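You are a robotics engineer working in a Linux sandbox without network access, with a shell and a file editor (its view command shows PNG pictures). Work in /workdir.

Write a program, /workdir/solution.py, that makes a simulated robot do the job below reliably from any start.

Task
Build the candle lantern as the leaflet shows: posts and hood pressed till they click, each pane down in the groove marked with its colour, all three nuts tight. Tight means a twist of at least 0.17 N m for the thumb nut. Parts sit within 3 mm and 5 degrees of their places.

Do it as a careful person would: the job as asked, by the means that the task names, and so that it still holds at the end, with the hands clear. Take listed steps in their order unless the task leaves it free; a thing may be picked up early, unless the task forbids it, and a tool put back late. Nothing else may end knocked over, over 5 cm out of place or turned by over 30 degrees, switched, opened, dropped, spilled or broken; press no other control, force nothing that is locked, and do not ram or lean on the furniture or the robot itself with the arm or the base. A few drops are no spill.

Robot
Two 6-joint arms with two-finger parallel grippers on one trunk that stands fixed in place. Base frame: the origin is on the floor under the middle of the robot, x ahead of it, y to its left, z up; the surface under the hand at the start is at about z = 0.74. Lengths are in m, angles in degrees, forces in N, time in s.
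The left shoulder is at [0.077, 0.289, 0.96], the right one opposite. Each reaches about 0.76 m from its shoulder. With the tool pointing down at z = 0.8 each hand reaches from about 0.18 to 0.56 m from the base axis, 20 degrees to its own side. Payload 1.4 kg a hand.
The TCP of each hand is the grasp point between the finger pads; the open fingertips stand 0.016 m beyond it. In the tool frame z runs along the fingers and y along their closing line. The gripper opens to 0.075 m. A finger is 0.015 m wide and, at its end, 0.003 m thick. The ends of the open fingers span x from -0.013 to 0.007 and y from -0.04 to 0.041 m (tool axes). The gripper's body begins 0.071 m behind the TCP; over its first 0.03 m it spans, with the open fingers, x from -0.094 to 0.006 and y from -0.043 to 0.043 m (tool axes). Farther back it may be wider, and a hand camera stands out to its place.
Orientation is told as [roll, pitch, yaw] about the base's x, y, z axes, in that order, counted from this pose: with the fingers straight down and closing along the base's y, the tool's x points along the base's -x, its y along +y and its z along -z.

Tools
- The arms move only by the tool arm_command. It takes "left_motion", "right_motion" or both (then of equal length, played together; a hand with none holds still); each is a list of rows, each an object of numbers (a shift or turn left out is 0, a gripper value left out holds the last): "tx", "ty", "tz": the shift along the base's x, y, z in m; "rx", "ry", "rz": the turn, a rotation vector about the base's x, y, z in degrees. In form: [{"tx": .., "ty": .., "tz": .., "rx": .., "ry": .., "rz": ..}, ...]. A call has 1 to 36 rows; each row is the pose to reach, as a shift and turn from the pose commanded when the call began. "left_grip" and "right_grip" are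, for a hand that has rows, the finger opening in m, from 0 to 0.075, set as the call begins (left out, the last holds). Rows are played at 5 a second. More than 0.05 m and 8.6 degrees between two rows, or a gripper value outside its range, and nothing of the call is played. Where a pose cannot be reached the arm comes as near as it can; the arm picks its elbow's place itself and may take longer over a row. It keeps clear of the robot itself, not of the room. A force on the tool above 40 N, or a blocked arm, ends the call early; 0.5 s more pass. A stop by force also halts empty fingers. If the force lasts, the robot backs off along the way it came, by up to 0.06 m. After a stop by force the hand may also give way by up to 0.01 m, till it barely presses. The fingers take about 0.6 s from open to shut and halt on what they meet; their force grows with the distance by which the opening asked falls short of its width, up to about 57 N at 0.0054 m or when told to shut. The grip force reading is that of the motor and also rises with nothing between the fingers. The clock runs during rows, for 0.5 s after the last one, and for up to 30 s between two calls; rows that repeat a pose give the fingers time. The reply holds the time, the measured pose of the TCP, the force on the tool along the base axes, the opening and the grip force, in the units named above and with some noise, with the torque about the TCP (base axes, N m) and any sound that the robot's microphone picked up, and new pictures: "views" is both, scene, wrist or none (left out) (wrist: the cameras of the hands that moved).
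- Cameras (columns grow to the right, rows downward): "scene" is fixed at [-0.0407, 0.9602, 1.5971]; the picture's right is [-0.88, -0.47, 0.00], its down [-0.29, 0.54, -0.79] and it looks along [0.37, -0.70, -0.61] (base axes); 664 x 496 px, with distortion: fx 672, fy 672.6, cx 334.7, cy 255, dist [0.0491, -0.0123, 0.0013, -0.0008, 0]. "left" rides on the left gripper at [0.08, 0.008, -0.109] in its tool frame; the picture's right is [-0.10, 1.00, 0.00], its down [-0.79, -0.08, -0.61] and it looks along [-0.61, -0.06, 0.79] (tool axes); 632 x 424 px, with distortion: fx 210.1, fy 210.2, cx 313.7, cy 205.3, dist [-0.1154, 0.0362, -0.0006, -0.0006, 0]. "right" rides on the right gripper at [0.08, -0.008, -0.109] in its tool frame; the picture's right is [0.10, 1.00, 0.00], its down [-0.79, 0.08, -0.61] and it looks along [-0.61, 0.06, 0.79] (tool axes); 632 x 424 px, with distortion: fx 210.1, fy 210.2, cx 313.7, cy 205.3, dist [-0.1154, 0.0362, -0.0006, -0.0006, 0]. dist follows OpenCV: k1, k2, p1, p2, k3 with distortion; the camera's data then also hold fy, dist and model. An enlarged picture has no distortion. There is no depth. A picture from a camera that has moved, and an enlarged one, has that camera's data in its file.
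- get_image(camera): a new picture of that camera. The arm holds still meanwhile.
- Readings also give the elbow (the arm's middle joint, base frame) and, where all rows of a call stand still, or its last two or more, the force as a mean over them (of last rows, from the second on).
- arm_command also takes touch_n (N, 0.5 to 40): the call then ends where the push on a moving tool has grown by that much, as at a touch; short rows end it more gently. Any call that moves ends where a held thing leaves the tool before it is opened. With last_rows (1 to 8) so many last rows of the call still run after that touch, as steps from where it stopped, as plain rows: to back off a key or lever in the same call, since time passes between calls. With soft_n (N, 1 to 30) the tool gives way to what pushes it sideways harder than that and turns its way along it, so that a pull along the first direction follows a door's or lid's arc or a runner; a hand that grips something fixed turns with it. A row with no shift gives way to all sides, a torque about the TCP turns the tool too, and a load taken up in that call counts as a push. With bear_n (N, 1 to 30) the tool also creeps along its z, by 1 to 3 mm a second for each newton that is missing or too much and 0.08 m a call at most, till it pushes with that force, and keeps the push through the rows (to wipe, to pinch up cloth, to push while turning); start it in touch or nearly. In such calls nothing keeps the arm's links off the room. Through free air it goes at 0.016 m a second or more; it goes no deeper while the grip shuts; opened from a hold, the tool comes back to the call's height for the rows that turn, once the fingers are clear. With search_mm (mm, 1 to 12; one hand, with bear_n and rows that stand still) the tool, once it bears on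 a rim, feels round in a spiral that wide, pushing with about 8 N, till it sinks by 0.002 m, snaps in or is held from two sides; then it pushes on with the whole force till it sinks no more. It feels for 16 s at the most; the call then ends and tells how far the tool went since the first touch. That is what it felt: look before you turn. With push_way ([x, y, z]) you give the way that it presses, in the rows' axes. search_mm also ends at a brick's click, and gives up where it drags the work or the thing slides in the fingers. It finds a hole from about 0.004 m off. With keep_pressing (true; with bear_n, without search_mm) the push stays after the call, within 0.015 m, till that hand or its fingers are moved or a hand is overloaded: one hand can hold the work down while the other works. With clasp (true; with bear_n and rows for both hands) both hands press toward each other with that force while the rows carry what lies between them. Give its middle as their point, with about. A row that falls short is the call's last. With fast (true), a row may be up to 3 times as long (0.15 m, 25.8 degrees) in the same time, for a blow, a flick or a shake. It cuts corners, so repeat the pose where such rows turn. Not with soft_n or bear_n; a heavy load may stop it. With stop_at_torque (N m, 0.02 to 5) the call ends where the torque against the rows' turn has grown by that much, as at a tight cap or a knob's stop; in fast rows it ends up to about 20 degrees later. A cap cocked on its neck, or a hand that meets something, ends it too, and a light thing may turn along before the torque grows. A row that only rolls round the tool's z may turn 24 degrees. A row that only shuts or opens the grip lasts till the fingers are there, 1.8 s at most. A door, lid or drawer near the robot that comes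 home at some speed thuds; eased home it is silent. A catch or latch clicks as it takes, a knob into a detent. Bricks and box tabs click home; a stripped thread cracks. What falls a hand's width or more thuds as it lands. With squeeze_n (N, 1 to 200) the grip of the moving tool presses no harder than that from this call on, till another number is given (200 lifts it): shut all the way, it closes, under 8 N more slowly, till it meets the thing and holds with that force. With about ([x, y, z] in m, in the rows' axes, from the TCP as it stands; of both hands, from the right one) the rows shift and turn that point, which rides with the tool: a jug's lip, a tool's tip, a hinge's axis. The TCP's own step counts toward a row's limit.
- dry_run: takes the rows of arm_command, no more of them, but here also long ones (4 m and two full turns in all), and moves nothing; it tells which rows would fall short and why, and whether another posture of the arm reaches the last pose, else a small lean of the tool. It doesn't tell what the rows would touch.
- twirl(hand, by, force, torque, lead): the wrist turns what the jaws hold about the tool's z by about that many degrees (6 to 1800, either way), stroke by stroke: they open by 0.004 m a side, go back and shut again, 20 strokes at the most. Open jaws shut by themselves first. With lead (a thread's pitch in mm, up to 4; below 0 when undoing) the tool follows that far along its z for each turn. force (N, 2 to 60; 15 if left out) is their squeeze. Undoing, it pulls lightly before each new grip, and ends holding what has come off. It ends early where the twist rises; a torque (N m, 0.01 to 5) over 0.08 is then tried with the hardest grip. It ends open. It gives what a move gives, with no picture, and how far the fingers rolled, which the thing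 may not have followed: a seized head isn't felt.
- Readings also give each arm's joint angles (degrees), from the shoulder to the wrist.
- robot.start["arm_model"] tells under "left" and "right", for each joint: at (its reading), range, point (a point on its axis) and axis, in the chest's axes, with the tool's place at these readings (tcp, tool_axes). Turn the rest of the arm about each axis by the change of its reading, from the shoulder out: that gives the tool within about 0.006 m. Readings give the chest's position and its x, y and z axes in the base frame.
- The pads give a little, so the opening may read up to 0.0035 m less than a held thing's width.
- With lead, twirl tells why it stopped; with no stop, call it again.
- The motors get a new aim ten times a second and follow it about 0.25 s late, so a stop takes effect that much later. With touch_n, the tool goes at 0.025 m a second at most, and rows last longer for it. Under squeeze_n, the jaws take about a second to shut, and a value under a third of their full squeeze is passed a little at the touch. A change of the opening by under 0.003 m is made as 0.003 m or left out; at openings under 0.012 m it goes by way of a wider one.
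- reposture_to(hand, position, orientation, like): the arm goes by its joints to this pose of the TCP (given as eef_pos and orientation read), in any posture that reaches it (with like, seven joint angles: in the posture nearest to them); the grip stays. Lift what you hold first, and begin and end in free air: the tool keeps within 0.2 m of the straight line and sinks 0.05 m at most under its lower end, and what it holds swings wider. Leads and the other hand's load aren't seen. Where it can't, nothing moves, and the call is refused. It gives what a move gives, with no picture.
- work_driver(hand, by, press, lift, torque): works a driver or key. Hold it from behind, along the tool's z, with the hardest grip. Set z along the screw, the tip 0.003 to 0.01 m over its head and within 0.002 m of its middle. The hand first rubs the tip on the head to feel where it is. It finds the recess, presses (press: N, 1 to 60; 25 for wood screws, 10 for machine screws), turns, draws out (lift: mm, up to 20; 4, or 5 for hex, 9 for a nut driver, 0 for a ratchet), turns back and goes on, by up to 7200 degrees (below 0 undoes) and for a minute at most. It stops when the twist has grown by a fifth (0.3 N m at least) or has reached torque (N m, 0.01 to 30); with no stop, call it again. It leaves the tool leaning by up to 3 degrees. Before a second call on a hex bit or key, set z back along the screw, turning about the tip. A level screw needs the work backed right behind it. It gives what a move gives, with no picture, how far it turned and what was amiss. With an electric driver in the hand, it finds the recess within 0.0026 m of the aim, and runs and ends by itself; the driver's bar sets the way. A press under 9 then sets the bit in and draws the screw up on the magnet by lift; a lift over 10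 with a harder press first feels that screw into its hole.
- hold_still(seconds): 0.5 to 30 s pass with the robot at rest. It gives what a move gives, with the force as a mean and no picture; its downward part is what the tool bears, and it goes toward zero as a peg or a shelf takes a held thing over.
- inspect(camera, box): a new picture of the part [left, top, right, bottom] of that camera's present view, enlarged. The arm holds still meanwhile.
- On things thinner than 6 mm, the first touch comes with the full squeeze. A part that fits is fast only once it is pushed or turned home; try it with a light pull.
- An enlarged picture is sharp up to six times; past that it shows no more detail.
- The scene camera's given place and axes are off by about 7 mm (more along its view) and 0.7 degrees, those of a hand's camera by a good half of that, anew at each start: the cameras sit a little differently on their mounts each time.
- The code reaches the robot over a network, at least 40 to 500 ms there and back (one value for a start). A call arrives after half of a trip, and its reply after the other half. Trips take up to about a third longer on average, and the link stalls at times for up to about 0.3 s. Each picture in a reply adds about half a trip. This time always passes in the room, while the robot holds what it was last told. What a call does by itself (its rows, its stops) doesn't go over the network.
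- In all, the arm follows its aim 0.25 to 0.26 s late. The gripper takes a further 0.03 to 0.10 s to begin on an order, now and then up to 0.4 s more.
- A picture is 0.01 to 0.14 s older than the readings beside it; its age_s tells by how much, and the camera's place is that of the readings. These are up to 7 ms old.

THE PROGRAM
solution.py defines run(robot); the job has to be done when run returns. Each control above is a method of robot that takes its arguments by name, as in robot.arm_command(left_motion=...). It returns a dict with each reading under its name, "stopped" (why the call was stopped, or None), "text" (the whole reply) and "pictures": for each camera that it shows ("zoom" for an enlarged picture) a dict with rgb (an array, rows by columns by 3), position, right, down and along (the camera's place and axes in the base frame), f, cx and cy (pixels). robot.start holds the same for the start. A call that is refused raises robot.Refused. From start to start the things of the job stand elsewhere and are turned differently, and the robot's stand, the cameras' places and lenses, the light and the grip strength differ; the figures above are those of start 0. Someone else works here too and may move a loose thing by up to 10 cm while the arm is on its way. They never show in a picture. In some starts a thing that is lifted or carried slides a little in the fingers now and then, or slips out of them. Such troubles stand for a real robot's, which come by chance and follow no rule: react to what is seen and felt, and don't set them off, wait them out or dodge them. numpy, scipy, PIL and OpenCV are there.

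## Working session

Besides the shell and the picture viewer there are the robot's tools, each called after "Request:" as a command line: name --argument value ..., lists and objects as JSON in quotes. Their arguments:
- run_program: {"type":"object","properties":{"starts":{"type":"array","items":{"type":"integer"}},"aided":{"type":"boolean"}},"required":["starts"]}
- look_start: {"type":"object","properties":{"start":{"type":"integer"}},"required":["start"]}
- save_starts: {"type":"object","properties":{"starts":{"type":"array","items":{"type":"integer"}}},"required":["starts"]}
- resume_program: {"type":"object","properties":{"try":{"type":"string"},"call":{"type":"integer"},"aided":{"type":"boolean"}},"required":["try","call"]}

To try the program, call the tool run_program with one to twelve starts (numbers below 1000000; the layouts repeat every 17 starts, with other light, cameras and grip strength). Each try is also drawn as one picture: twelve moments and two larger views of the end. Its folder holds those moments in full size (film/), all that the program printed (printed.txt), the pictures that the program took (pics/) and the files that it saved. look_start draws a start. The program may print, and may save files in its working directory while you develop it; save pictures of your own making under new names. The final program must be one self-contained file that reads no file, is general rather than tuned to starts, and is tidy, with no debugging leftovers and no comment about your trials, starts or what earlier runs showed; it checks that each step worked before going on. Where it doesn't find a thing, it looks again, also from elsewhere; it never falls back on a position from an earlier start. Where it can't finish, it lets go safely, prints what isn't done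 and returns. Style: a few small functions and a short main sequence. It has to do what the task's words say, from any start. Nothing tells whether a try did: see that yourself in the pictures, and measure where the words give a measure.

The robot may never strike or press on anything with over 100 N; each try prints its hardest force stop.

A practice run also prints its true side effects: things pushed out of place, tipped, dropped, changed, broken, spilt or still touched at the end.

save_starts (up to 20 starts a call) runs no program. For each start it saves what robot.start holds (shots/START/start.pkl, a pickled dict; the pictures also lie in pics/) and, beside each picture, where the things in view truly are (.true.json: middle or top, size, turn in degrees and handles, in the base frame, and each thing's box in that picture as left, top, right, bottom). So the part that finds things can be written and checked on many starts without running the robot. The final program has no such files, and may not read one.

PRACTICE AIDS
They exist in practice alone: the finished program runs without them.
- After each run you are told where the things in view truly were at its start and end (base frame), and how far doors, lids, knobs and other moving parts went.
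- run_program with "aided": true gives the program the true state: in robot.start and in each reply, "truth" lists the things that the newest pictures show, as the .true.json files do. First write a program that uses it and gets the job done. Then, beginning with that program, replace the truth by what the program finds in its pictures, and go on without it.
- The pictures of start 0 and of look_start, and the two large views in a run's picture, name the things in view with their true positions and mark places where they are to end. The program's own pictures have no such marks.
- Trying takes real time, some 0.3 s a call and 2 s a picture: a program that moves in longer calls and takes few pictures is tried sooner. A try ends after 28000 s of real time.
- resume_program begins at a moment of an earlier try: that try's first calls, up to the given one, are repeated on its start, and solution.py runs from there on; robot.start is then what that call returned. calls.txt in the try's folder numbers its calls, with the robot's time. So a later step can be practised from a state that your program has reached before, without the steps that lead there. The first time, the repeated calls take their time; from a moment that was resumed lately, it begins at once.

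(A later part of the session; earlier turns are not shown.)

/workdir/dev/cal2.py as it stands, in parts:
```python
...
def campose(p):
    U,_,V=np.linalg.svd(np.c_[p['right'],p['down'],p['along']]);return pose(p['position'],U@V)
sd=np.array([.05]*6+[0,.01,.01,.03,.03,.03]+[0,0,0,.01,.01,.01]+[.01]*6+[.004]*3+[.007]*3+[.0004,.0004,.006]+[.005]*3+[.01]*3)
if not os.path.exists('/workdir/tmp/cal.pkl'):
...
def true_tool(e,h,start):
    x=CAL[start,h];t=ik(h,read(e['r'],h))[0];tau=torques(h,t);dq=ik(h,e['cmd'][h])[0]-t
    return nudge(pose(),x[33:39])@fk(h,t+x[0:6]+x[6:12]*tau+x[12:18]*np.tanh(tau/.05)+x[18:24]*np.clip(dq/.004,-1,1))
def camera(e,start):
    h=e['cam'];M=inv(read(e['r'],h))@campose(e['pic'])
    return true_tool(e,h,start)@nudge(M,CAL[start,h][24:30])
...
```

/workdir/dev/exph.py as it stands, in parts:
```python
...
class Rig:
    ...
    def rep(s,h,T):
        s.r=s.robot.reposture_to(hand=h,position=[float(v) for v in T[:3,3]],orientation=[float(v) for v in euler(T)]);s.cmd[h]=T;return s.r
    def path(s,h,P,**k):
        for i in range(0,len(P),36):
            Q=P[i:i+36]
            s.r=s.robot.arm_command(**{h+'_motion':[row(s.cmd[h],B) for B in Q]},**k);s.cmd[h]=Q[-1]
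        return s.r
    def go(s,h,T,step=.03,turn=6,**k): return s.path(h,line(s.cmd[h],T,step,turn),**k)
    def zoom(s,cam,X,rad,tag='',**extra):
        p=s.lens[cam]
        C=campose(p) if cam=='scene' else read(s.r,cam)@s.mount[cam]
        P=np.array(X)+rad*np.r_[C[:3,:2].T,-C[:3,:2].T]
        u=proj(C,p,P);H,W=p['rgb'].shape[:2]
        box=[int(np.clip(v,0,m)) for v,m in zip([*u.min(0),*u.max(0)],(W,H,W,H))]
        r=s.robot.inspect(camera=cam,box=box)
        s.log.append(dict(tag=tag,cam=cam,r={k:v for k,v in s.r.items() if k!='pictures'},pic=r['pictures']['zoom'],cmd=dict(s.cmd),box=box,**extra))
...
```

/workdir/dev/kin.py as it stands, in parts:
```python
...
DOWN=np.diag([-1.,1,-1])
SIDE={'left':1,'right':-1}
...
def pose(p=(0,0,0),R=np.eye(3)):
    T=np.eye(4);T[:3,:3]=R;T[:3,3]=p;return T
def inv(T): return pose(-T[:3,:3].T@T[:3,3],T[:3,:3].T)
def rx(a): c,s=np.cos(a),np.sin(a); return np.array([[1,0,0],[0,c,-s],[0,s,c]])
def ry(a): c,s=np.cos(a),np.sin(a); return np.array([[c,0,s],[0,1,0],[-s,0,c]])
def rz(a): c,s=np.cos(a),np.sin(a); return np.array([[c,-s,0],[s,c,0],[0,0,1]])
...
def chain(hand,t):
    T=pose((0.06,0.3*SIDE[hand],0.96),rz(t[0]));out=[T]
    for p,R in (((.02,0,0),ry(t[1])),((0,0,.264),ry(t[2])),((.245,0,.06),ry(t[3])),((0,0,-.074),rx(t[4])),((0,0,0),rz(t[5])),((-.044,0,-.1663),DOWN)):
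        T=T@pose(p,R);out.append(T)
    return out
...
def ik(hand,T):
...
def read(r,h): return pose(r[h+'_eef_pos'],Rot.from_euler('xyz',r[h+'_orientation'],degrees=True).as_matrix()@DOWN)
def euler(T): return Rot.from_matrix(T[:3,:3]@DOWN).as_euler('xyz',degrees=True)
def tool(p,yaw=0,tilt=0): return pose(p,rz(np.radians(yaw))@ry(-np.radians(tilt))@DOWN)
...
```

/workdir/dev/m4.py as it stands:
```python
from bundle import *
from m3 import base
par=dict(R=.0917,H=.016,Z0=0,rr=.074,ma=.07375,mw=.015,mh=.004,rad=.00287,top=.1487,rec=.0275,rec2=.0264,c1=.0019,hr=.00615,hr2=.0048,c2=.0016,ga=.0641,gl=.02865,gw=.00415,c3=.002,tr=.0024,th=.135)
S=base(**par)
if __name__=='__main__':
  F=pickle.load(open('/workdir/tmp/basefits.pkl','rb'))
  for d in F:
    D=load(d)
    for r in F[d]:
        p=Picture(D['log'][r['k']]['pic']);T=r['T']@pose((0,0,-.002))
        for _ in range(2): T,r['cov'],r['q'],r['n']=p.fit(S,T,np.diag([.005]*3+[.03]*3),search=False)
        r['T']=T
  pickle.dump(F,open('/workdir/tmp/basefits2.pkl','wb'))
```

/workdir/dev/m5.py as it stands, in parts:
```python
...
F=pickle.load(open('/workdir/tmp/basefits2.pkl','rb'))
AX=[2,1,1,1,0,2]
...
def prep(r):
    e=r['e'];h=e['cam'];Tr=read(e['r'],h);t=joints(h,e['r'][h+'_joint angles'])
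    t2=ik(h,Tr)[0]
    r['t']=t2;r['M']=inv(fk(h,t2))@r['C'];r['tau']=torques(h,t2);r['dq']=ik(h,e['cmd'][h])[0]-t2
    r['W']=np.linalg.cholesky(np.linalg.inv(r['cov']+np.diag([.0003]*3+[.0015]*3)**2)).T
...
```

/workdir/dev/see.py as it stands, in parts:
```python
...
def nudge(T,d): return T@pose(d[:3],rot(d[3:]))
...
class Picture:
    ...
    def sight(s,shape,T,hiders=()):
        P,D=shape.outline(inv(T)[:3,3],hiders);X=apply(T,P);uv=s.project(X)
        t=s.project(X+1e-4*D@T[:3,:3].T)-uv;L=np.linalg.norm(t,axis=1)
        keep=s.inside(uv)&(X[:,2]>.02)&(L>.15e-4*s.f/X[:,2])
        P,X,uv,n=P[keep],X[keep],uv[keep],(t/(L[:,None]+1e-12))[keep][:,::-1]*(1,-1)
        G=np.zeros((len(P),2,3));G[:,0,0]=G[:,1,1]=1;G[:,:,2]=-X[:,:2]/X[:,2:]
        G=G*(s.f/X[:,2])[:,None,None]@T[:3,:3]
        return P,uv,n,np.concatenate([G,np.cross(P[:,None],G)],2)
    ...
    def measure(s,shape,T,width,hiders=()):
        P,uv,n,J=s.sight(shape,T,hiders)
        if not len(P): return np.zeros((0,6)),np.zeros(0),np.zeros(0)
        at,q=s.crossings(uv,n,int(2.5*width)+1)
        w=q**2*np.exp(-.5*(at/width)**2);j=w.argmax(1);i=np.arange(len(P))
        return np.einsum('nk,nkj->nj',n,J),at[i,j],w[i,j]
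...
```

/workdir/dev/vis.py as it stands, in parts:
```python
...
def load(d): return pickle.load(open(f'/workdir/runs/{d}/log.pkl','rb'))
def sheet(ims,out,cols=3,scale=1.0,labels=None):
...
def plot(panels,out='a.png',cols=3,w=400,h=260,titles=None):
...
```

View /workdir/tmp/a.png

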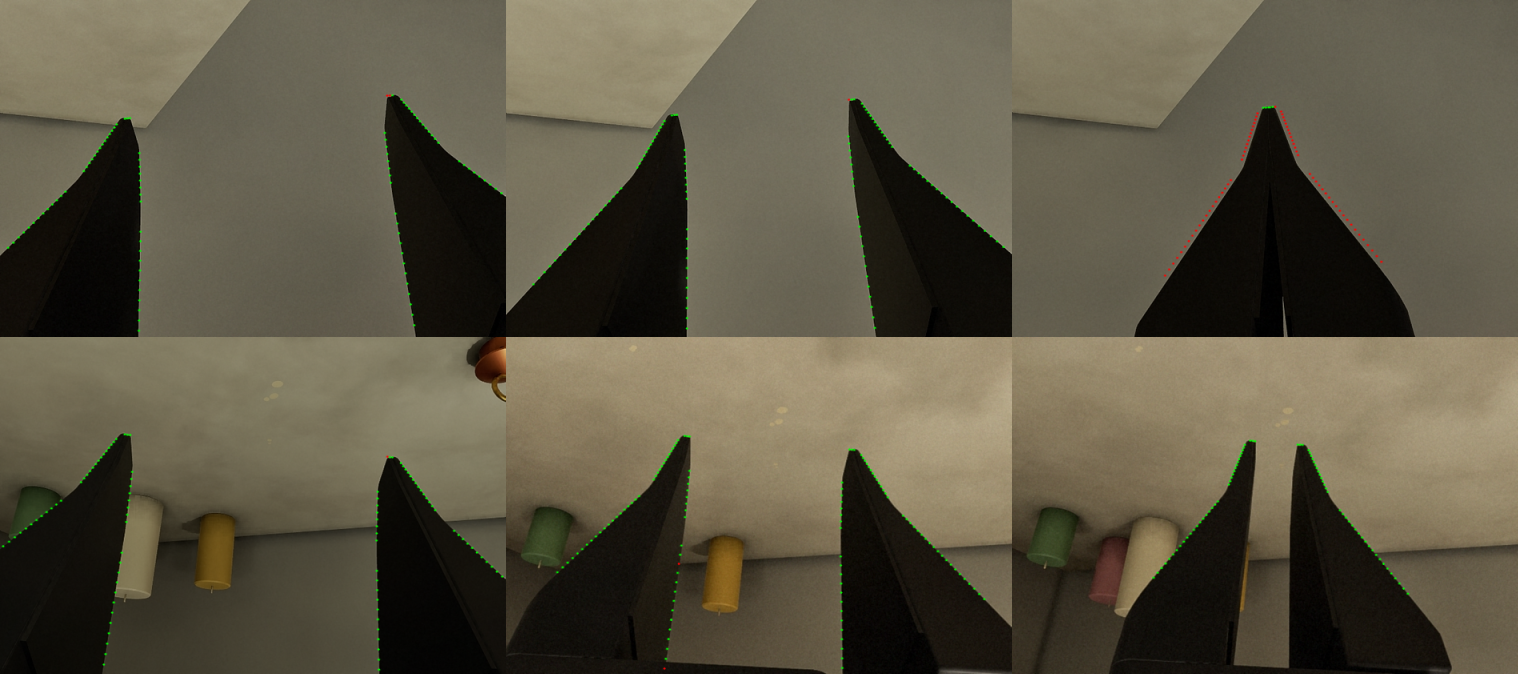

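```bash
cd /workdir/dev; cat > p3.py <<'E'
from cal2 import *
from m4 import S
for d in F:
    D=load(d)
    for h in SIDE:
        H=np.zeros((3,3));b=np.zeros(3)
        for r in F[d]:
            if r['e']['cam']!=h or r['q']<.4: continue
            p=Picture(D['log'][r['k']]['pic']);P,uv,n,_=p.sight(S,r['T']);J,res,w=p.measure(S,r['T'],1.5)
            x=(uv-p.c)/p.f;K=np.c_[((uv-p.c)*n).sum(1),n*p.f/210]
            A=np.linalg.inv(J.T*w@J);C=K.T*w@J
            H+=K.T*w@K-C@A@C.T;b+=K.T*w@res-C@A@(J.T*w@res)
        print(d,h,np.linalg.solve(H,b)*(100,1,1),np.sqrt(np.diag(np.linalg.inv(H)))*(100,1,1)*.3, D['start']['pictures'][h]['f'])
for d in ('006_start2','005_start3'):
    D=load(d)
    for h in SIDE: print(d,h,(inv(read(D['start'],h))@campose(D['start']['pictures'][h]))[:3].round(4).tolist())
E
python3 p3.py
```

```text
004_start2 left [-0.3808 -0.2848 -0.8062] [0.0268 0.0203 0.0439] 210.1
004_start2 right [-0.434  -0.1987 -0.8714] [0.0231 0.0188 0.0422] 210.1
004_start4 left [-0.3439 -0.2993 -0.7554] [0.0238 0.0183 0.0416] 210.1
004_start4 right [-0.2559 -0.3776 -0.5534] [0.0243 0.0187 0.0397] 210.1
004_start10 left [-0.3887 -0.6166 -0.8171] [0.0262 0.0189 0.046 ] 210.1
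004_start10 right [-0.2679 -0.0348 -0.9486] [0.0231 0.0164 0.0445] 210.1
004_start3 left [-0.1825 -0.1963 -0.5064] [0.0215 0.0173 0.036 ] 210.1
004_start3 right [-0.0933 -0.0826 -0.1862] [0.0222 0.0197 0.0388] 210.1
006_start2 left [[-0.0994, -0.7861, -0.61, 0.08], [0.9951, -0.0795, -0.0596, 0.007], [-0.0016, -0.6129, 0.7901, -0.1092]]
006_start2 right [[0.0955, -0.786, -0.6109, 0.08], [0.9954, 0.0752, 0.0589, -0.0077], [-0.0003, -0.6137, 0.7895, -0.1095]]
005_start3 left [[-0.0978, -0.7868, -0.6094, 0.0807], [0.9952, -0.0771, -0.0602, 0.0083], [0.0004, -0.6124, 0.7906, -0.1093]]
005_start3 right [[0.0971, -0.7869, -0.6093, 0.0803], [0.9953, 0.0773, 0.0588, -0.0079], [0.0009, -0.6122, 0.7907, -0.1096]]
```

```bash
cd /workdir/dev; cat > p4.py <<'E'
from cal2 import *
FM={('004_start3','left'):([5,-2.4,-7.4],[.19,-.34,.48]),('004_start3','right'):([-4.2,3.1,2.4],[.21,-.34,-.11]),('004_start2','left'):([1.3,1.6,-7.1],[-.03,.19,-.15]),('004_start2','right'):([.9,1.3,-6.5],[0,.24,.18])}
def fk2(h,t,e):
    T=pose((0.06,0.3*SIDE[h],0.96),rz(t[0]))
    for k,(p,R) in enumerate((((.02,0,0),ry(t[1])),((0,0,.264),ry(t[2])),((.245,0,.06),ry(t[3])),((0,0,-.074),rx(t[4])),((0,0,0),rz(t[5])),((-.044,0,-.1663),DOWN))):
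        T=T@pose(np.add(p,e[3*k:3*k+3]),R)
    return T
def model(x,r,h):
    t=r['t']+x[0:6]+x[6:12]*r['tau']+x[12:18]*np.tanh(r['tau']/.05)+x[18:24]*np.clip(r['dq']/.004,-1,1)
    C=nudge(pose(),x[33:39])@fk2(h,t,x[39:57])@nudge(r['M'],x[24:30]);B=nudge(r['B'],np.r_[x[30:32],0,0,0,x[32]])
    T=r['T'].copy();T[:3,3]*=1+x[57]
    return gap(T,inv(C)@B)
base=[.05]*6+[0,.01,.01,.03,.03,.03]+[0,0,0,.01,.01,.01]+[.01]*6+[.006]*3+[.007]*3+[.0004,.0004,.006]
for name,extra in (('none',[0]*25),('scale',[0]*24+[.01]),('root',[.005]*3+[.01]*3+[0]*19),('rootp',[.005]*3+[0]*22),('links',[0]*6+[.002]*15+[0]*4)):
  sd=np.array(base+extra);print(name)
  for d in F:
   for h in SIDE:
    R=[r for r in F[d] if r['e']['cam']==h and r['q']>.35]
    for r in R: prep(r)
    M=R[0]['M']
    f=lambda z:np.concatenate([r['W']@model(z*sd,r,h) for r in R]+[z])
    o=least_squares(f,np.zeros(len(sd)),max_nfev=6);x=o.x*sd
    E=np.array([model(x,r,h) for r in R]);g=gap(inv(M),inv(nudge(M,x[24:30])))
    print(' ',d[9:],h[0],round(2*o.cost),'rms',np.round(E[:,:3].std(0)*1000,2),'tool',(g[:3]*1e3).round(1),np.degrees(g[3:]).round(2),FM.get((d,h),[''])[0],(x[33:][sd[33:]>0]*1e3).round(1))
E
python3 p4.py
```

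```text
none
  2 l 550 rms [0.57 0.74 0.6 ] tool [-0.2  4.6 -2.7] [0.43 1.01 0.03] [1.3, 1.6, -7.1] []
  2 r 139 rms [0.35 0.37 0.41] tool [ 2.8  0.2 -6.8] [0.03 0.51 0.08] [0.9, 1.3, -6.5] []
  4 l 90 rms [0.24 0.28 0.35] tool [-6.2 -0.  -0.6] [ 0.25 -0.04 -0.07]  []
  4 r 124 rms [0.34 0.35 0.37] tool [-0.6  1.5  3.7] [ 0.07 -0.24 -0.02]  []
  10 l 154 rms [0.28 0.37 0.34] tool [ 1.1 -0.6  7.1] [ 0.4   0.42 -0.04]  []
  10 r 97 rms [0.27 0.35 0.35] tool [ 0.3  1.5 -6.3] [-0.8   0.16  0.07]  []
  3 l 90 rms [0.23 0.36 0.27] tool [ 5.5 -3.1 -7.4] [-0.06 -0.16  0.07] [5, -2.4, -7.4] []
  3 r 9110 rms [4.37 1.95 4.42] tool [-4.   5.9  1.4] [ 0.66 -0.4  -0.04] [-4.2, 3.1, 2.4] []
scale
  2 l 497 rms [0.54 0.63 0.46] tool [-0.   5.1 -9.6] [0.41 1.1  0.03] [1.3, 1.6, -7.1] [-15.4]
  2 r 138 rms [0.34 0.37 0.41] tool [ 2.8  0.2 -7.1] [0.03 0.52 0.08] [0.9, 1.3, -6.5] [-0.9]
  4 l 90 rms [0.24 0.29 0.34] tool [-6.1  0.  -0.9] [ 0.25 -0.03 -0.07]  [-0.9]
  4 r 122 rms [0.34 0.33 0.37] tool [-0.6  1.6  5.1] [ 0.07 -0.26 -0.01]  [2.9]
  10 l 154 rms [0.28 0.38 0.34] tool [ 1.1 -0.6  6.7] [ 0.4   0.42 -0.04]  [-0.9]
  10 r 97 rms [0.28 0.34 0.35] tool [ 0.2  1.5 -5.7] [-0.8   0.16  0.08]  [2.1]
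  3 l 90 rms [0.23 0.36 0.27] tool [ 5.5 -3.1 -7.5] [-0.06 -0.16  0.07] [5, -2.4, -7.4] [-0.3]
  3 r 9006 rms [4.33 2.09 4.38] tool [-2.7  5.1 -6.5] [ 0.67 -0.35 -0.07] [-4.2, 3.1, 2.4] [-22.9]
root
  2 l 119 rms [0.42 0.5  0.22] tool [ 1.9  2.6 -8.4] [0.09 0.43 0.05] [1.3, 1.6, -7.1] [ -6.9   3.4  -0.2   2.2 -16.6   8.7]
  2 r 72 rms [0.3  0.37 0.25] tool [ 2.5  1.  -5.6] [0.16 0.53 0.07] [0.9, 1.3, -6.5] [ 5.7  1.2 -4.2 -3.9 -6.5  6.4]
  4 l 42 rms [0.2  0.27 0.14] tool [-5.3 -0.5  0. ] [ 0.21 -0.22 -0.06]  [  5.6  -3.6  -3.   -0.5 -13.7  -7.2]
  4 r 58 rms [0.25 0.32 0.16] tool [0.3 2.5 4.1] [ 0.24 -0.38 -0.05]  [  7.8   0.   -4.   -1.4 -11.9   8.7]
  10 l 45 rms [0.15 0.26 0.17] tool [ 0.  -1.5  5.7] [0.25 0.49 0.  ]  [ 12.4  -0.7  -0.7   3.  -15.3 -13.8]
  10 r 59 rms [0.23 0.35 0.18] tool [ 1.   3.  -8.3] [-0.68  0.06  0.03]  [  4.7  -1.9  -0.2  -3.5 -13.7   5. ]
  3 l 48 rms [0.18 0.31 0.12] tool [ 5.4 -3.1 -7.3] [-0.01 -0.15  0.08] [5, -2.4, -7.4] [  9.2   3.4  -0.7   2.1 -10.5  -9.6]
  3 r 8578 rms [4.19 2.18 4.28] tool [-11.5   3.8  -5.4] [ 0.42  0.12 -0.16] [-4.2, 3.1, 2.4] [12.2 12.9 15.9 10.9 -6.4 17.8]
rootp
  2 l 193 rms [0.48 0.55 0.38] tool [ 1.2  2.9 -8.2] [0.07 0.6  0.05] [1.3, 1.6, -7.1] [-21.8   1.4   1.5]
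  2 r 112 rms [0.33 0.38 0.38] tool [ 2.5  0.2 -5.1] [0.   0.57 0.09] [0.9, 1.3, -6.5] [ 3.3  3.8 -3.4]
  4 l 84 rms [0.23 0.28 0.34] tool [-5.7 -0.2  0.3] [ 0.22 -0.09 -0.07]  [-3.2 -4.4 -1.9]
  4 r 121 rms [0.31 0.35 0.37] tool [-0.1  1.6  4.8] [ 0.08 -0.3  -0.02]  [ 0.1  0.2 -2.3]
  10 l 95 rms [0.23 0.27 0.33] tool [-0.4 -0.7  7.3] [ 0.34  0.62 -0.03]  [ 5.1 -3.4  0.4]
  10 r 93 rms [0.25 0.36 0.35] tool [ 0.7  1.7 -6.5] [-0.78  0.07  0.07]  [-2.   0.1 -0.9]
  3 l 78 rms [0.24 0.33 0.26] tool [ 5.  -2.9 -7.2] [ 0.   -0.06  0.07] [5, -2.4, -7.4] [3.9 0.5 0.9]
  3 r 8601 rms [4.17 2.18 4.28] tool [-12.2   4.5  -5.6] [ 0.51  0.24 -0.18] [-4.2, 3.1, 2.4] [ 9.6  5.7 15.2]
links
  2 l 315 rms [0.44 0.84 0.49] tool [2.3 3.3 3.8] [0.14 0.62 0.05] [1.3, 1.6, -7.1] [-11.5  -0.6  -0.9  -0.2  -0.6  -2.   -2.2  -0.6  -1.3  -1.   -0.6  -3.8  -1.   -2.9   0.6]
  2 r 77 rms [0.31 0.38 0.2 ] tool [ 1.8  1.3 -7.4] [0.14 0.6  0.08] [0.9, 1.3, -6.5] [ 1.8 -0.2 -0.6 -0.1 -0.2  0.5  1.2 -0.2  0.4  0.1 -0.2 -0.6  0.1  2.  -0.9]
  4 l 65 rms [0.21 0.24 0.21] tool [-6.1 -0.3  0.4] [ 0.2  -0.08 -0.06]  [-1.2 -0.1 -1.  -0.1 -0.1  0.2 -1.  -0.1 -0.3 -0.3 -0.1 -0.5 -0.3 -2.3  0.1]
  4 r 71 rms [0.28 0.34 0.2 ] tool [-0.3  2.2  3.8] [ 0.27 -0.27 -0.04]  [ 0.3  0.2  0.3 -0.1  0.2 -0.7  0.4  0.2  0.1 -0.   0.2 -1.4 -0.   2.1  0.5]
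  10 l 74 rms [0.19 0.28 0.22] tool [-1.5 -1.   2.9] [ 0.26  0.65 -0.02]  [ 0.5 -0.2  0.5 -0.1 -0.2  0.6  1.1 -0.2  0.3  1.5 -0.2  0.2  1.5 -1.8  0.2]
  10 r 76 rms [0.26 0.34 0.28] tool [ 0.7  2.2 -5.4] [-0.68  0.1   0.06]  [-1.1  0.5 -1.3 -0.2  0.5 -0.1 -0.5  0.5 -0.4  0.3  0.5 -0.4  0.3  2.3 -0.6]
  3 l 72 rms [0.21 0.34 0.19] tool [ 4.7 -3.  -8.3] [-0.03 -0.05  0.08] [5, -2.4, -7.4] [ 1.2 -0.   0.9 -0.2 -0.   0.6  0.5 -0.  -0.   0.4 -0.   0.6  0.4 -1.1 -0.9]
  3 r 6843 rms [3.41 2.09 3.88] tool [-10.4  10.9  -7.9] [-0.39 -0.32 -0.12] [-4.2, 3.1, 2.4] [-13.2  -6.3  13.6  -0.   -6.3   2.3   9.8  -6.3   1.9   0.5  -6.3  13.9   0.6   2.1  -0.3]
```

```bash
cd /workdir/dev; cat > p5.py <<'E'
from cal2 import *
from m4 import S
D=load('008_start4');h='left';E=[e for e in D['log'] if e['tag']=='ramp']
M=inv(read(D['start'],h))@campose(D['start']['pictures'][h])
B=pose((.537,.027,.74),rz(np.radians(2)));T=inv(camera(E[0],'start4'))@B
Q=[];R=[];C0=None
for k,e in enumerate(E):
    p=Picture(e['pic']);C=campose(e['pic'])
    if k: T=inv(C)@Cp@T
    T,cov,q,n=p.fit(S,T,np.diag([.005]*3+[.02]*3),search=k==0);Cp=C
    if not k: B=C@T
    R.append(ik(h,C@inv(M))[0]);Q.append(ik(h,B@inv(T)@inv(M))[0])
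R=np.degrees(R);Q=np.degrees(Q);c=np.degrees([ik(h,e['cmd'][h])[0] for e in E])
plot([[c[:,j]-c[0,j],R[:,j]-c[0,j],Q[:,j]-c[0,j]] for j in range(6)])
E
python3 p5.py
```

```text
(no output)
```

View /workdir/tmp/a.png

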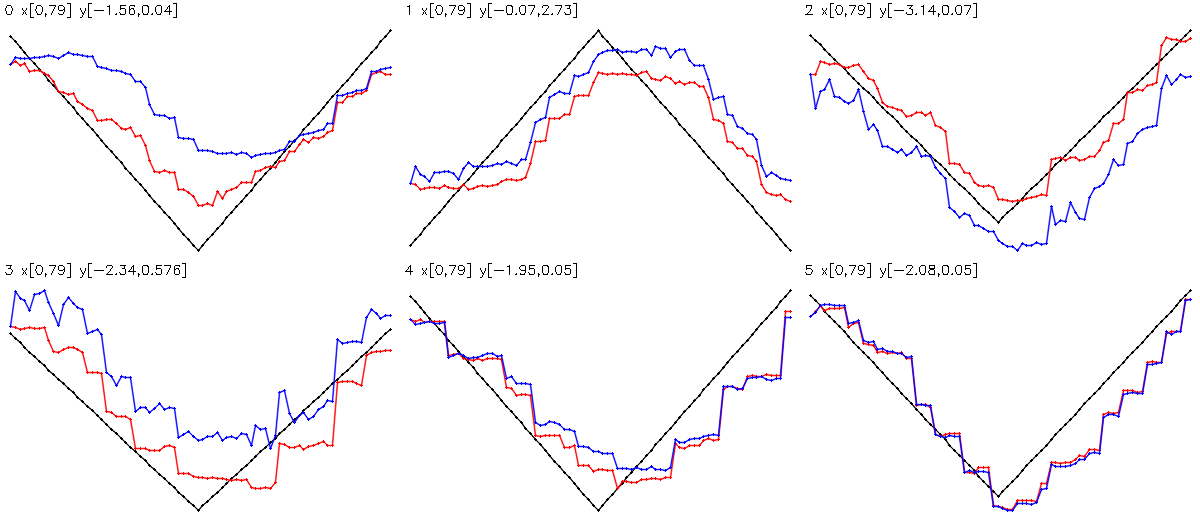

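```bash
cd /workdir/dev; df -h /workdir | tail -1; sed -i 's/\[.004\]\*3+\[.007\]\*3+\[.0004,.0004,.006\]+\[.005\]\*3+\[.01\]\*3)$/[.006]*3+[.007]*3+[.0004,.0004,.006]+[.005]*3+[.01]*3)/; s/max_nfev=10,loss=.soft_l1.,f_scale=2/max_nfev=10/; s/if r\[.e.\]\[.cam.\]==h\]/if r["e"]["cam"]==h and r["q"]>.35]/' cal2.py; rm ../tmp/cal.pkl; python3 cal2.py | head -8 | cut -c1-200
cd ..; cat > exp5.py <<'E'
import sys
def body(robot,g):
    sys.path.insert(0,'/workdir/dev');import os;cwd=os.getcwd()
    from cal2 import true_tool
    B=np.array(g.truth['lantern base']['centre']);yawB=g.truth['lantern base']['yaw']
    st='start3' if abs(B[1]-.091)<.002 else 'start4';h='left'
    for k in SIDE: g.rep(k,tool((.27,.46*SIDE[k],1.0)))
    def aim(T):
        C=T
        for _ in range(4):
            e=dict(r={h+'_eef_pos':C[:3,3],h+'_orientation':euler(C)},cmd={h:C});C=T@inv(true_tool(e,h,st))@C
        return C
    def note(tag,**k): g.log.append(dict(tag=tag,cam=h,r={k:v for k,v in g.r.items() if k!='pictures'},cmd=dict(g.cmd),**k))
    if st=='start3':
        for tilt,yaw in ((15,-30),(40,-60)):
            P=np.array((.42,.13,.80));g.rep(h,aim(tool(P+(0,0,.15),yaw,tilt)));robot.arm_command(left_motion=[{}]*4,left_grip=0)
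            g.go(h,aim(tool(P,yaw,tilt)));T=aim(tool(P-(0,0,.045),yaw,tilt));g.go(h,T,.01);note('free')
            for d in [(0,0,-z) for z in (.003,.006,.01,.015,.02,.03)]+[(.01,0,-.03),(-.01,0,-.03),(0,.012,-.03),(0,-.012,-.03),(0,0,-.02),(0,0,-.01),(0,0,0)]:
                g.path(h,[pose(d)@T]*3);note('press',d=d)
                if g.r['stopped']: print(g.r['text']);break
            g.go(h,aim(tool(P,yaw,tilt)))
        A=g.cmd[h];g.r=robot.arm_command(left_motion=[{'tz':-.01*k} for k in range(1,8)],touch_n=5);note('touch');print(g.r['text'])
        g.r=robot.arm_command(left_motion=[{'tz':.03}]*3);note('after');print(A[:3,3],g.r['text'])
        g.rep(h,A);note('rep')
    else:
        rods=[B[:2]+.074*np.array([np.cos(a),np.sin(a)]) for a in np.radians(yawB+np.array([0,120,240]))]
        rod=min(rods,key=lambda p:np.hypot(*(p-(.06,.3))));yaw=-35;P=np.r_[rod,.86]
        g.rep(h,aim(tool(P+(0,0,.12),yaw,30)));robot.arm_command(left_motion=[{}]*4,left_grip=.04)
        g.go(h,aim(tool(P,yaw,30)),.015);g.r=robot.arm_command(left_motion=[{}]*6,left_grip=0);note('grip');print(g.r['text'])
        for k in range(1,5):
            g.go(h,aim(tool(P+np.array((-.07,-.02,0))*k/4,yaw+10*k,30)),.005,2);note('drag');print(g.r['left_wrist_force'],g.r['left_ft_torque'],g.r['stopped'])
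            g.zoom('scene',B,.2,'drag')
        T=g.cmd[h]
        for z in (.005,.01,.02,.03,0):
            g.path(h,[pose((0,0,z))@T]*4);note('lift');print(z,g.r['left_eef_pos'],g.r['left_wrist_force'],g.r['left_ft_torque']);g.zoom('scene',B,.2,'lift')
        robot.arm_command(left_motion=[{}]*6,left_grip=.04);g.go(h,pose((0,0,.1))@T)
E
cat dev/kin.py dev/exph.py exp5.py > solution.py
```

```text
/dev/vda        252G  2.0G   80G   3% /
('start2', 'left') [-0.5  0.2  1.5 -6.  -0.1  1.2] [ 0.04 -0.24  0.59 -0.1  -0.  ] [-0.24  0.12  0.   -0.13 -0.03 -0.01 -0.02 -0.09 -0.01] [-2.6 -4.4  7.9] [-0.42  0.13  0.04] [-6.9  3.4 -0.2] [ 0.13 
('start2', 'right') [-1.1 -0.1 -0.4  1.6  1.   4.2] [ 0.03  0.06  0.32  0.27 -0.  ] [ 0.06  0.13  0.   -0.17 -0.03  0.01 -0.01 -0.06 -0.03] [-1.6 -2.8  5.9] [-0.55  0.13  0.01] [ 5.7  1.2 -4.2] [-0.22
('start4', 'left') [ 0.6 -0.4 -0.  -1.3  0.1 -2.5] [0.06 0.06 0.29 0.36 0.  ] [-0.05  0.07 -0.   -0.15 -0.03 -0.01 -0.02 -0.05 -0.05] [-0.3 -3.6 -3.2] [0.23 0.11 0.16] [ 5.6 -3.6 -3. ] [-0.03 -0.78 -0
('start4', 'right') [-0.9 -0.1 -0.4  0.2  0.3 -1.6] [0.04 0.08 0.2  0.62 0.  ] [ 0.01  0.06  0.   -0.18 -0.04 -0.    0.01 -0.06 -0.04] [-3.   3.4 -3.2] [0.35 0.18 0.21] [ 7.8  0.  -4. ] [-0.08 -0.68  
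('start10', 'left') [ 1.6  0.4  0.5  0.1 -1.3 -0.3] [0.03 0.   0.29 0.31 0.  ] [ 0.    0.06  0.   -0.17 -0.04 -0.01 -0.01 -0.05 -0.03] [ 0.9  2.2 -4.7] [-0.46  0.24  0.18] [12.4 -0.7 -0.7] [ 0.17 -0.8
('start10', 'right') [-0.3  0.5  0.2 -1.5 -0.8  1.3] [ 0.03 -0.01  0.22  1.15  0.  ] [-0.06 -0.09 -0.   -0.18 -0.05 -0.02 -0.03 -0.04 -0.03] [-1.9 -4.5  6.9] [ 0.   -0.52 -0.44] [ 4.7 -1.9 -0.2] [-0.2
('start3', 'left') [ 0.8  0.   0.9  0.  -0.7  1.8] [ 0.04 -0.07  0.37  1.11  0.  ] [ 0.   -0.02  0.   -0.16 -0.05 -0.03 -0.02 -0.04 -0.05] [ 3.6 -0.2  8.9] [ 0.15  0.03 -0.08] [ 9.2  3.4 -0.7] [ 0.12 
('start3', 'right') [-0.5  3.1  8.1  3.4 -2.5  3.7] [-0.1  -1.4   0.3   2.32  0.  ] [ 0.13 -0.23 -0.   -0.26 -0.03  0.06  0.07 -0.04 -0.21] [ -3.2 -13.1  -2.9] [-0.16  0.22  0.37] [12.4 13.1 16.1] [ 0
```

Request:
run_program --starts '[3,4]' --aided true

```text
start 3: the program ran to its end; ended at 63 s after 41 calls; force stops 0; side effects: none; picture: runs/009_start3/film.png
truly, at the start (base frame, m): lantern base middle [0.575, 0.091, 0.815], turned -177.0 degrees; column sleeve middle [0.469, -0.15, 0.804], turned -98.0 degrees; column sleeve middle [0.464, -0.186, 0.804], turned -98.0 degrees; column sleeve middle [0.459, -0.221, 0.804], turned -98.0 degrees; candle cup middle [0.531, -0.392, 0.749], turned -41.0 degrees; lantern candle middle [0.645, 0.518, 0.775], turned 116.0 degrees; slotted frame middle [0.672, 0.326, 0.746], turned -90.0 degrees; orange pane middle [0.464, 0.428, 0.808], turned 3.0 degrees; teal pane middle [0.466, 0.392, 0.808], turned 3.0 degrees; orange pane middle [0.471, 0.284, 0.808], turned 3.0 degrees; teal pane middle [0.467, 0.356, 0.808], turned 3.0 degrees; orange pane middle [0.469, 0.32, 0.808], turned 3.0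 degrees; teal pane middle [0.473, 0.248, 0.808], turned 3.0 degrees; copper roof middle [0.626, -0.154, 0.773], turned -88.0 degrees; corner post middle [0.484, -0.043, 0.804], turned -98.0 degrees; thumb nut middle [0.542, 0.296, 0.747], turned 177.0 degrees
truly, at the end (base frame, m): lantern base middle [0.575, 0.091, 0.815], turned -177.0 degrees; column sleeve middle [0.469, -0.15, 0.804], turned -98.0 degrees; column sleeve middle [0.464, -0.186, 0.804], turned -98.0 degrees; column sleeve middle [0.459, -0.221, 0.804], turned -98.0 degrees; candle cup middle [0.531, -0.392, 0.749], turned -41.0 degrees; lantern candle middle [0.645, 0.518, 0.775], turned 116.0 degrees; slotted frame middle [0.672, 0.326, 0.746], turned -90.0 degrees; orange pane middle [0.464, 0.428, 0.808], turned 3.0 degrees; teal pane middle [0.466, 0.392, 0.808], turned 3.0 degrees; orange pane middle [0.471, 0.284, 0.808], turned 3.0 degrees; teal pane middle [0.467, 0.356, 0.808], turned 3.0 degrees; orange pane middle [0.469, 0.32, 0.808], turned 3.0 degrees; teal pane middle [0.473, 0.248, 0.808], turned 3.0 degrees; copper roof middle [0.626, -0.154, 0.773], turned -88.0 degrees; corner post middle [0.484, -0.043, 0.804], turned -98.0 degrees; thumb nut middle [0.542, 0.296, 0.747], turned 177.0 degrees
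time_s: 60.7
left_eef_pos: [0.4256, 0.1267, 0.7569]
left_orientation: [2.2, -41.0, -62.5]
left_wrist_force: [1.1, -0.8, 1.1]
left_ft_torque: [0.05, 0.03, 0.03]
left_grip_width: 0.0
left_grasp_force: 42.4
left_joint angles: [18.5, 32.5, 0.0, 127.5, -13.5, 64.7, -35.4]
left_elbow: [0.2128, 0.2489, 1.183]
right_eef_pos: [0.2717, -0.4621, 0.9984]
right_orientation: [-0.4, 0.3, -0.2]
right_wrist_force: [0.3, 0.2, -0.3]
right_ft_torque: [0.02, 0.01, 0.03]
right_grip_width: 0.0749
right_grasp_force: 0.1
right_joint angles: [-32.1, 6.8, 0.0, 93.3, 80.0, 90.5, -31.9]
right_elbow: [0.103, -0.3271, 1.2219]
left joints allow a turn about the tool's z of: [80.0, -160.0]
chest position: [-0.0001, 0.0, 0.9601]
chest axes: [[1.0, 0.0, 0.0], [0.0, 1.0, 0.0], [0.0, 0.0, 1.0]]
stopped in row 6 (left hand): the force on the tool changed by as much as was asked; the commanded pose now lies on the row's line, as far along as the tool got
[0.4234 0.1272 0.8012] time_s: 62.1
left_eef_pos: [0.4189, 0.1292, 0.7796]
left_orientation: [1.3, -40.0, -62.2]
left_wrist_force: [0.2, 0.4, -1.5]
left_mean force: [-0.05, -0.03, -2.35]
left_ft_torque: [-0.07, 0.01, -0.01]
left_grip_width: 0.0
left_grasp_force: 42.2
left_joint angles: [18.6, 27.4, 0.0, 127.5, -7.0, 64.7, -35.8]
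left_elbow: [0.194, 0.255, 1.1941]
right_eef_pos: [0.2717, -0.4621, 0.9984]
right_orientation: [-0.4, 0.3, -0.1]
right_wrist_force: [-0.5, 0.7, 0.3]
right_mean force: [0.07, 0.19, -0.13]
right_ft_torque: [-0.02, -0.03, -0.01]
right_grip_width: 0.0749
right_grasp_force: 0.0
right_joint angles: [-32.1, 6.8, 0.0, 93.3, 80.0, 90.5, -31.9]
right_elbow: [0.103, -0.3271, 1.2219]
left joints allow a turn about the tool's z of: [80.0, -160.0]
chest position: [-0.0001, 0.0, 0.9601]
chest axes: [[1.0, 0.0, 0.0], [0.0, 1.0, 0.0], [0.0, 0.0, 1.0]]

start 4: the program ran to its end; ended at 33 s after 26 calls; force stops 0; side effects: none; picture: runs/009_start4/film.png
truly, at the start (base frame, m): lantern base middle [0.537, 0.027, 0.815], turned 2.0 degrees; column sleeve middle [0.473, -0.206, 0.804], turned -92.0 degrees; column sleeve middle [0.471, -0.242, 0.804], turned -92.0 degrees; column sleeve middle [0.47, -0.278, 0.804], turned -92.0 degrees; candle cup middle [0.672, -0.369, 0.749], turned 82.0 degrees; lantern candle middle [0.775, 0.399, 0.775], turned 145.0 degrees; slotted frame middle [0.613, 0.287, 0.746], turned -59.0 degrees; orange pane middle [0.44, 0.37, 0.808], turned -7.0 degrees; teal pane middle [0.436, 0.334, 0.808], turned -7.0 degrees; orange pane middle [0.423, 0.227, 0.808], turned -7.0 degrees; teal pane middle [0.431, 0.298, 0.808], turned -7.0 degrees; orange pane middle [0.427, 0.263, 0.808], turned -7.0 degrees; teal pane middle [0.419, 0.191, 0.808], turned -7.0 degrees; copper roof middle [0.656, -0.195, 0.773], turned -59.0 degrees; corner post middle [0.476, -0.098, 0.804], turned -92.0 degrees; thumb nut middle [0.395, -0.038, 0.747], turned -92.0 degrees
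truly, at the end (base frame, m): lantern base middle [0.49, 0.046, 0.815], turned 36.0 degrees; column sleeve middle [0.473, -0.206, 0.804], turned -92.0 degrees; column sleeve middle [0.471, -0.242, 0.804], turned -92.0 degrees; column sleeve middle [0.47, -0.278, 0.804], turned -92.0 degrees; candle cup middle [0.672, -0.369, 0.749], turned 82.0 degrees; lantern candle middle [0.775, 0.399, 0.775], turned 145.0 degrees; slotted frame middle [0.613, 0.287, 0.746], turned -59.0 degrees; orange pane middle [0.44, 0.37, 0.808], turned -7.0 degrees; teal pane middle [0.436, 0.334, 0.808], turned -7.0 degrees; orange pane middle [0.423, 0.227, 0.808], turned -7.0 degrees; teal pane middle [0.431, 0.298, 0.808], turned -7.0 degrees; orange pane middle [0.427, 0.263, 0.808], turned -7.0 degrees; teal pane middle [0.419, 0.191, 0.808], turned -7.0 degrees; copper roof middle [0.656, -0.195, 0.773], turned -59.0 degrees; corner post middle [0.476, -0.098, 0.804], turned -92.0 degrees; thumb nut middle [0.395, -0.038, 0.747], turned -92.0 degrees
time_s: 10.2
left_eef_pos: [0.4993, 0.0903, 0.8647]
left_orientation: [-1.6, -29.2, -32.3]
left_wrist_force: [0.6, 0.4, 2.7]
left_mean force: [0.88, -0.56, 1.94]
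left_ft_torque: [0.04, 0.06, -0.02]
left_grip_width: 0.0052
left_grasp_force: 59.0
left_joint angles: [24.3, 34.7, 0.0, 87.7, 28.8, 84.5, -7.1]
left_elbow: [0.2149, 0.2299, 1.1772]
right_eef_pos: [0.2687, -0.4614, 1.0026]
right_orientation: [-0.3, -0.3, 0.1]
right_wrist_force: [0.0, 0.2, -0.3]
right_mean force: [-0.5, 0.03, 0.44]
right_ft_torque: [0.0, 0.02, 0.01]
right_grip_width: 0.075
right_grasp_force: 0.1
right_joint angles: [-32.5, 5.8, 0.0, 93.4, 80.4, 90.2, -32.6]
right_elbow: [0.0989, -0.325, 1.2231]
left joints allow a turn about the tool's z of: [110.0, -130.0]
chest position: [0.0001, 0.0003, 0.9598]
chest axes: [[1.0, 0.0, 0.0], [0.0, 1.0, 0.0], [0.0, 0.0, 1.0]]
[4.2, -0.3, 2.0] [-0.17, 0.08, -0.2] None
[6.6, -0.1, 2.2] [-0.14, 0.11, -0.16] None
[7.9, -0.6, 1.1] [-0.03, 0.13, -0.1] None
[4.3, 2.3, 1.9] [-0.18, 0.0, -0.1] None
0.005 [0.4479, 0.0791, 0.8651] [4.2, 0.8, -1.1] [-0.02, -0.14, 0.01]
0.01 [0.4443, 0.0781, 0.8654] [2.5, 1.1, -3.0] [-0.05, -0.16, -0.01]
0.02 [0.4358, 0.0758, 0.8661] [1.3, 0.2, -3.8] [-0.2, -0.21, -0.03]
0.03 [0.4279, 0.076, 0.8692] [0.3, -0.4, -5.6] [-0.05, -0.11, -0.01]
0 [0.426, 0.0772, 0.8655] [0.1, -1.5, 7.1] [-0.27, 0.1, -0.03]
```

```bash
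cd /workdir/dev; cat > p6.py <<'E'
from cal2 import *
h='left'
def jac(h,t):
    C=chain(h,t);p=C[-1][:3,3]
    return np.array([np.r_[np.cross(C[j][:3,AX[j]],p-C[j][:3,3]),C[j][:3,AX[j]]] for j in range(6)]).T
X=[];Y=[]
for d in ('009_start3','009_start4'):
  for e in load(d)['log']:
    if 'pic' in e or e['tag'] in('touch','after'): continue
    r=e['r'];t=ik(h,read(r,h))[0];X.append(ik(h,e['cmd'][h])[0]-t);F_=r.get(h+'_mean force',r[h+'_wrist_force']);Y.append(-jac(h,t).T@np.r_[r[h+'_wrist_force'],r[h+'_ft_torque']])
    print(e['tag'],e.get('d',''),'F',F_,'dq',np.degrees(X[-1]).round(1),'err',((read(r,h)-e['cmd'][h])[:3,3]*1e3).round(1),'true z',(true_tool(e,h,d[4:])[2,3]*1e3).round(1))
X=np.array(X);Y=np.array(Y)
plot([[np.c_[np.degrees(X[:,j]),Y[:,j]][np.argsort(X[:,j])]] for j in range(6)])
for j in range(6):
    p=np.polyfit(X[:,j],Y[:,j],1);print(j,p,np.std(Y[:,j]-np.polyval(p,X[:,j])),np.std(Y[:,j]))
E
python3 p6.py
```

```text
free  F [1.0, -0.2, 1.9] dq [ 0.1  0.6  0.6 -0.8 -0.2  0.2] err [ 2.7 -1.1  6. ] true z 761.4
press (0, 0, -0.003) F [0.02, 0.36, 1.69] dq [ 0.1  0.6  0.7 -0.9 -0.2  0.2] err [ 3.  -1.3  6. ] true z 758.4
press (0, 0, -0.006) F [0.45, 0.4, 3.76] dq [ 0.1  0.8  0.7 -1.1 -0.2  0.2] err [ 2.8 -1.3  7.7] true z 757.1
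press (0, 0, -0.01) F [-0.77, 0.23, 6.08] dq [ 0.   1.4  0.7 -1.8 -0.2  0.2] err [ 2.9 -1.  11.5] true z 756.9
press (0, 0, -0.015) F [-1.25, 0.79, 8.65] dq [ 0.   2.1  0.9 -2.6 -0.2  0.2] err [ 2.9 -1.1 16.2] true z 756.6
press (0, 0, -0.02) F [-2.01, 1.44, 11.33] dq [ 0.1  2.8  0.9 -3.3 -0.2  0.1] err [ 2.7 -1.5 20.7] true z 756.1
press (0, 0, -0.03) F [-4.96, 2.37, 16.91] dq [ 0.1  4.3  1.  -4.9 -0.2  0.2] err [ 2.8 -1.2 30.4] true z 755.8
press (0.01, 0, -0.03) F [-8.12, 2.8, 17.71] dq [ 0.4  4.5  0.4 -6.  -0.3 -0.4] err [-5.9  0.  29.9] true z 755.3
press (-0.01, 0, -0.03) F [-0.83, 1.27, 18.13] dq [-0.4  3.8  2.  -4.2 -0.2  0.5] err [11.8 -2.  30.3] true z 755.7
press (0, 0.012, -0.03) F [-6.84, 1.67, 17.48] dq [ 1.   4.2  1.  -3.7  0.2 -1. ] err [  3.6 -10.8  30.1] true z 755.5
press (0, -0.012, -0.03) F [-6.98, 5.56, 18.26] dq [-0.5  4.3  0.8 -5.6 -1.6  0.6] err [ 2.4  8.3 30. ] true z 755.3
press (0, 0, -0.02) F [-0.19, -0.24, 12.59] dq [ 0.5  2.5  1.6 -4.  -1.6 -0.4] err [ 3.4 -0.8 20.9] true z 756.2
press (0, 0, -0.01) F [1.9, -1.42, 6.91] dq [ 0.4  1.1  1.4 -2.5 -1.3 -0.3] err [ 3.3 -0.7 11.5] true z 756.8
press (0, 0, 0) F [3.4, -1.92, 0.92] dq [ 0.3 -0.2  1.  -0.7 -1.  -0.3] err [ 3.3 -0.6  2. ] true z 756.7
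free  F [0.3, -0.7, 1.0] dq [ 0.3  0.6  0.7 -1.1 -0.4 -0.2] err [ 2.7 -2.1  5. ] true z 760.3
press (0, 0, -0.003) F [0.18, -0.7, 1.64] dq [ 0.3  0.7  0.7 -1.3 -0.4 -0.2] err [ 2.5 -1.5  5. ] true z 757.3
press (0, 0, -0.006) F [-1.22, 0.51, 5.03] dq [ 0.2  0.9  0.8 -1.6 -0.3 -0.1] err [ 2.6 -1.5  6.4] true z 755.7
press (0, 0, -0.01) F [-2.2, 2.48, 8.91] dq [ 0.1  1.7  0.4 -1.5  0.2 -0.4] err [ 2.1 -2.3 10.3] true z 755.7
press (0, 0, -0.015) F [-4.45, 3.46, 12.29] dq [ 0.   2.6  0.3 -2.4  0.6 -0.4] err [ 1.8 -2.7 14.9] true z 755.3
press (0, 0, -0.02) F [-6.79, 5.61, 16.58] dq [-0.4  3.3  0.4 -3.2  1.6 -0.4] err [ 2.  -2.5 19.4] true z 754.8
press (0, 0, -0.03) F [-11.22, 9.81, 25.95] dq [-0.8  5.1  0.1 -4.5  2.4 -1. ] err [ 2.1 -2.2 28.4] true z 753.8
press (0.01, 0, -0.03) F [-15.89, 11.94, 28.27] dq [-1.1  5.4 -0.9 -5.   3.9 -1.4] err [-7.  -1.8 28. ] true z 753.4
press (-0.01, 0, -0.03) F [-6.78, 9.95, 22.95] dq [-1.8  4.1  0.6 -2.2  3.9 -0.8] err [11.3 -2.2 28.4] true z 753.8
press (0, 0.012, -0.03) F [-11.91, 6.17, 21.08] dq [-0.6  4.2 -0.4 -1.   5.1 -1.7] err [  2.3 -12.2  28.1] true z 753.4
press (0, -0.012, -0.03) F [-15.94, 16.59, 29.93] dq [-2.9  5.4 -1.2 -3.4  3.8 -1.1] err [ 2.3  8.8 28.3] true z 753.6
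press (0, 0, -0.02) F [-7.63, 6.92, 17.01] dq [-1.1  3.  -0.3 -1.4  3.  -1.7] err [ 2.2 -2.2 19. ] true z 754.3
press (0, 0, -0.01) F [-3.18, 3.82, 7.87] dq [-0.8  1.3 -0.3  0.2  2.4 -1.2] err [ 2.1 -2.2  9.9] true z 755.2
press (0, 0, 0) F [-0.38, 0.14, 0.22] dq [-0.4 -0.4 -0.3  1.8  1.5 -0.7] err [ 2.  -2.7  0.6] true z 755.2
rep  F [-1.6, 0.3, -0.9] dq [-0.2 -0.7 -0.5  0.6  0.4  0.1] err [-2.8  1.4 -5.9] true z 793.8
grip  F [0.88, -0.56, 1.94] dq [ 0.1  0.5  0.6 -0.5 -0.4  0.1] err [ 2.  -0.5  6.2] true z 866.5
drag  F [4.2, -0.3, 2.0] dq [-0.9 -0.2  1.2  1.5 -0.2  0.8] err [14.6  2.6  6.5] true z 866.6
drag  F [6.6, -0.1, 2.2] dq [-1.1 -0.3  1.2  1.4 -0.8  1.1] err [16.1  5.2  6.2] true z 866.3
drag  F [7.9, -0.6, 1.1] dq [-1.1 -0.1  0.8  1.6 -1.6  1. ] err [16.2  6.6  6.5] true z 866.8
drag  F [4.3, 2.3, 1.9] dq [-1.3 -0.2  0.9  2.3 -2.4  1.1] err [19.7  7.4  6.4] true z 866.6
lift  F [4.3, 0.81, -1.24] dq [-1.2 -0.7  0.4  3.  -2.5  0.8] err [19.2  7.2  1.4] true z 866.6
lift  F [3.47, 1.16, -2.74] dq [-1.  -1.  -0.1  3.  -2.2  0.2] err [15.6  6.2 -3.3] true z 866.7
lift  F [2.21, 1.1, -4.44] dq [-0.7 -1.5 -1.1  3.  -0.6 -0. ] err [  7.1   3.9 -12.6] true z 867.3
lift  F [1.38, -0.41, -7.04] dq [-0.4 -2.  -1.4  1.9  0.1 -0.1] err [ -0.8   4.1 -19.5] true z 870.2
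lift  F [0.38, 0.07, 6.82] dq [-0.4  0.4  1.5 -3.5  0.2  0. ] err [-2.7  5.3  6.8] true z 866.9
0 [55.1332 -0.1163] 0.33926296124568855 0.781105176059155
1 [66.9345  0.7725] 0.7258181014366988 2.5128979773059985
2 [72.4858  0.1958] 0.5466377802007646 1.106025831245759
3 [12.3495  0.2712] 0.5878983950285968 0.7955901733474203
4 [9.5314 0.0413] 0.1575463708295462 0.3342880955353334
5 [ 7.6862 -0.0303] 0.0564374630440681 0.10982635139106105
```

```bash
cd /workdir/dev; python3 -c "
from vis import *
ims=[pickle.load(open(f'/workdir/shots/{k}/start.pkl','rb'))['pictures']['scene']['rgb'] for k in range(17)]
sheet(ims[:16],'a.png',4,.68,range(16))
"
```

```text
(no output)
```

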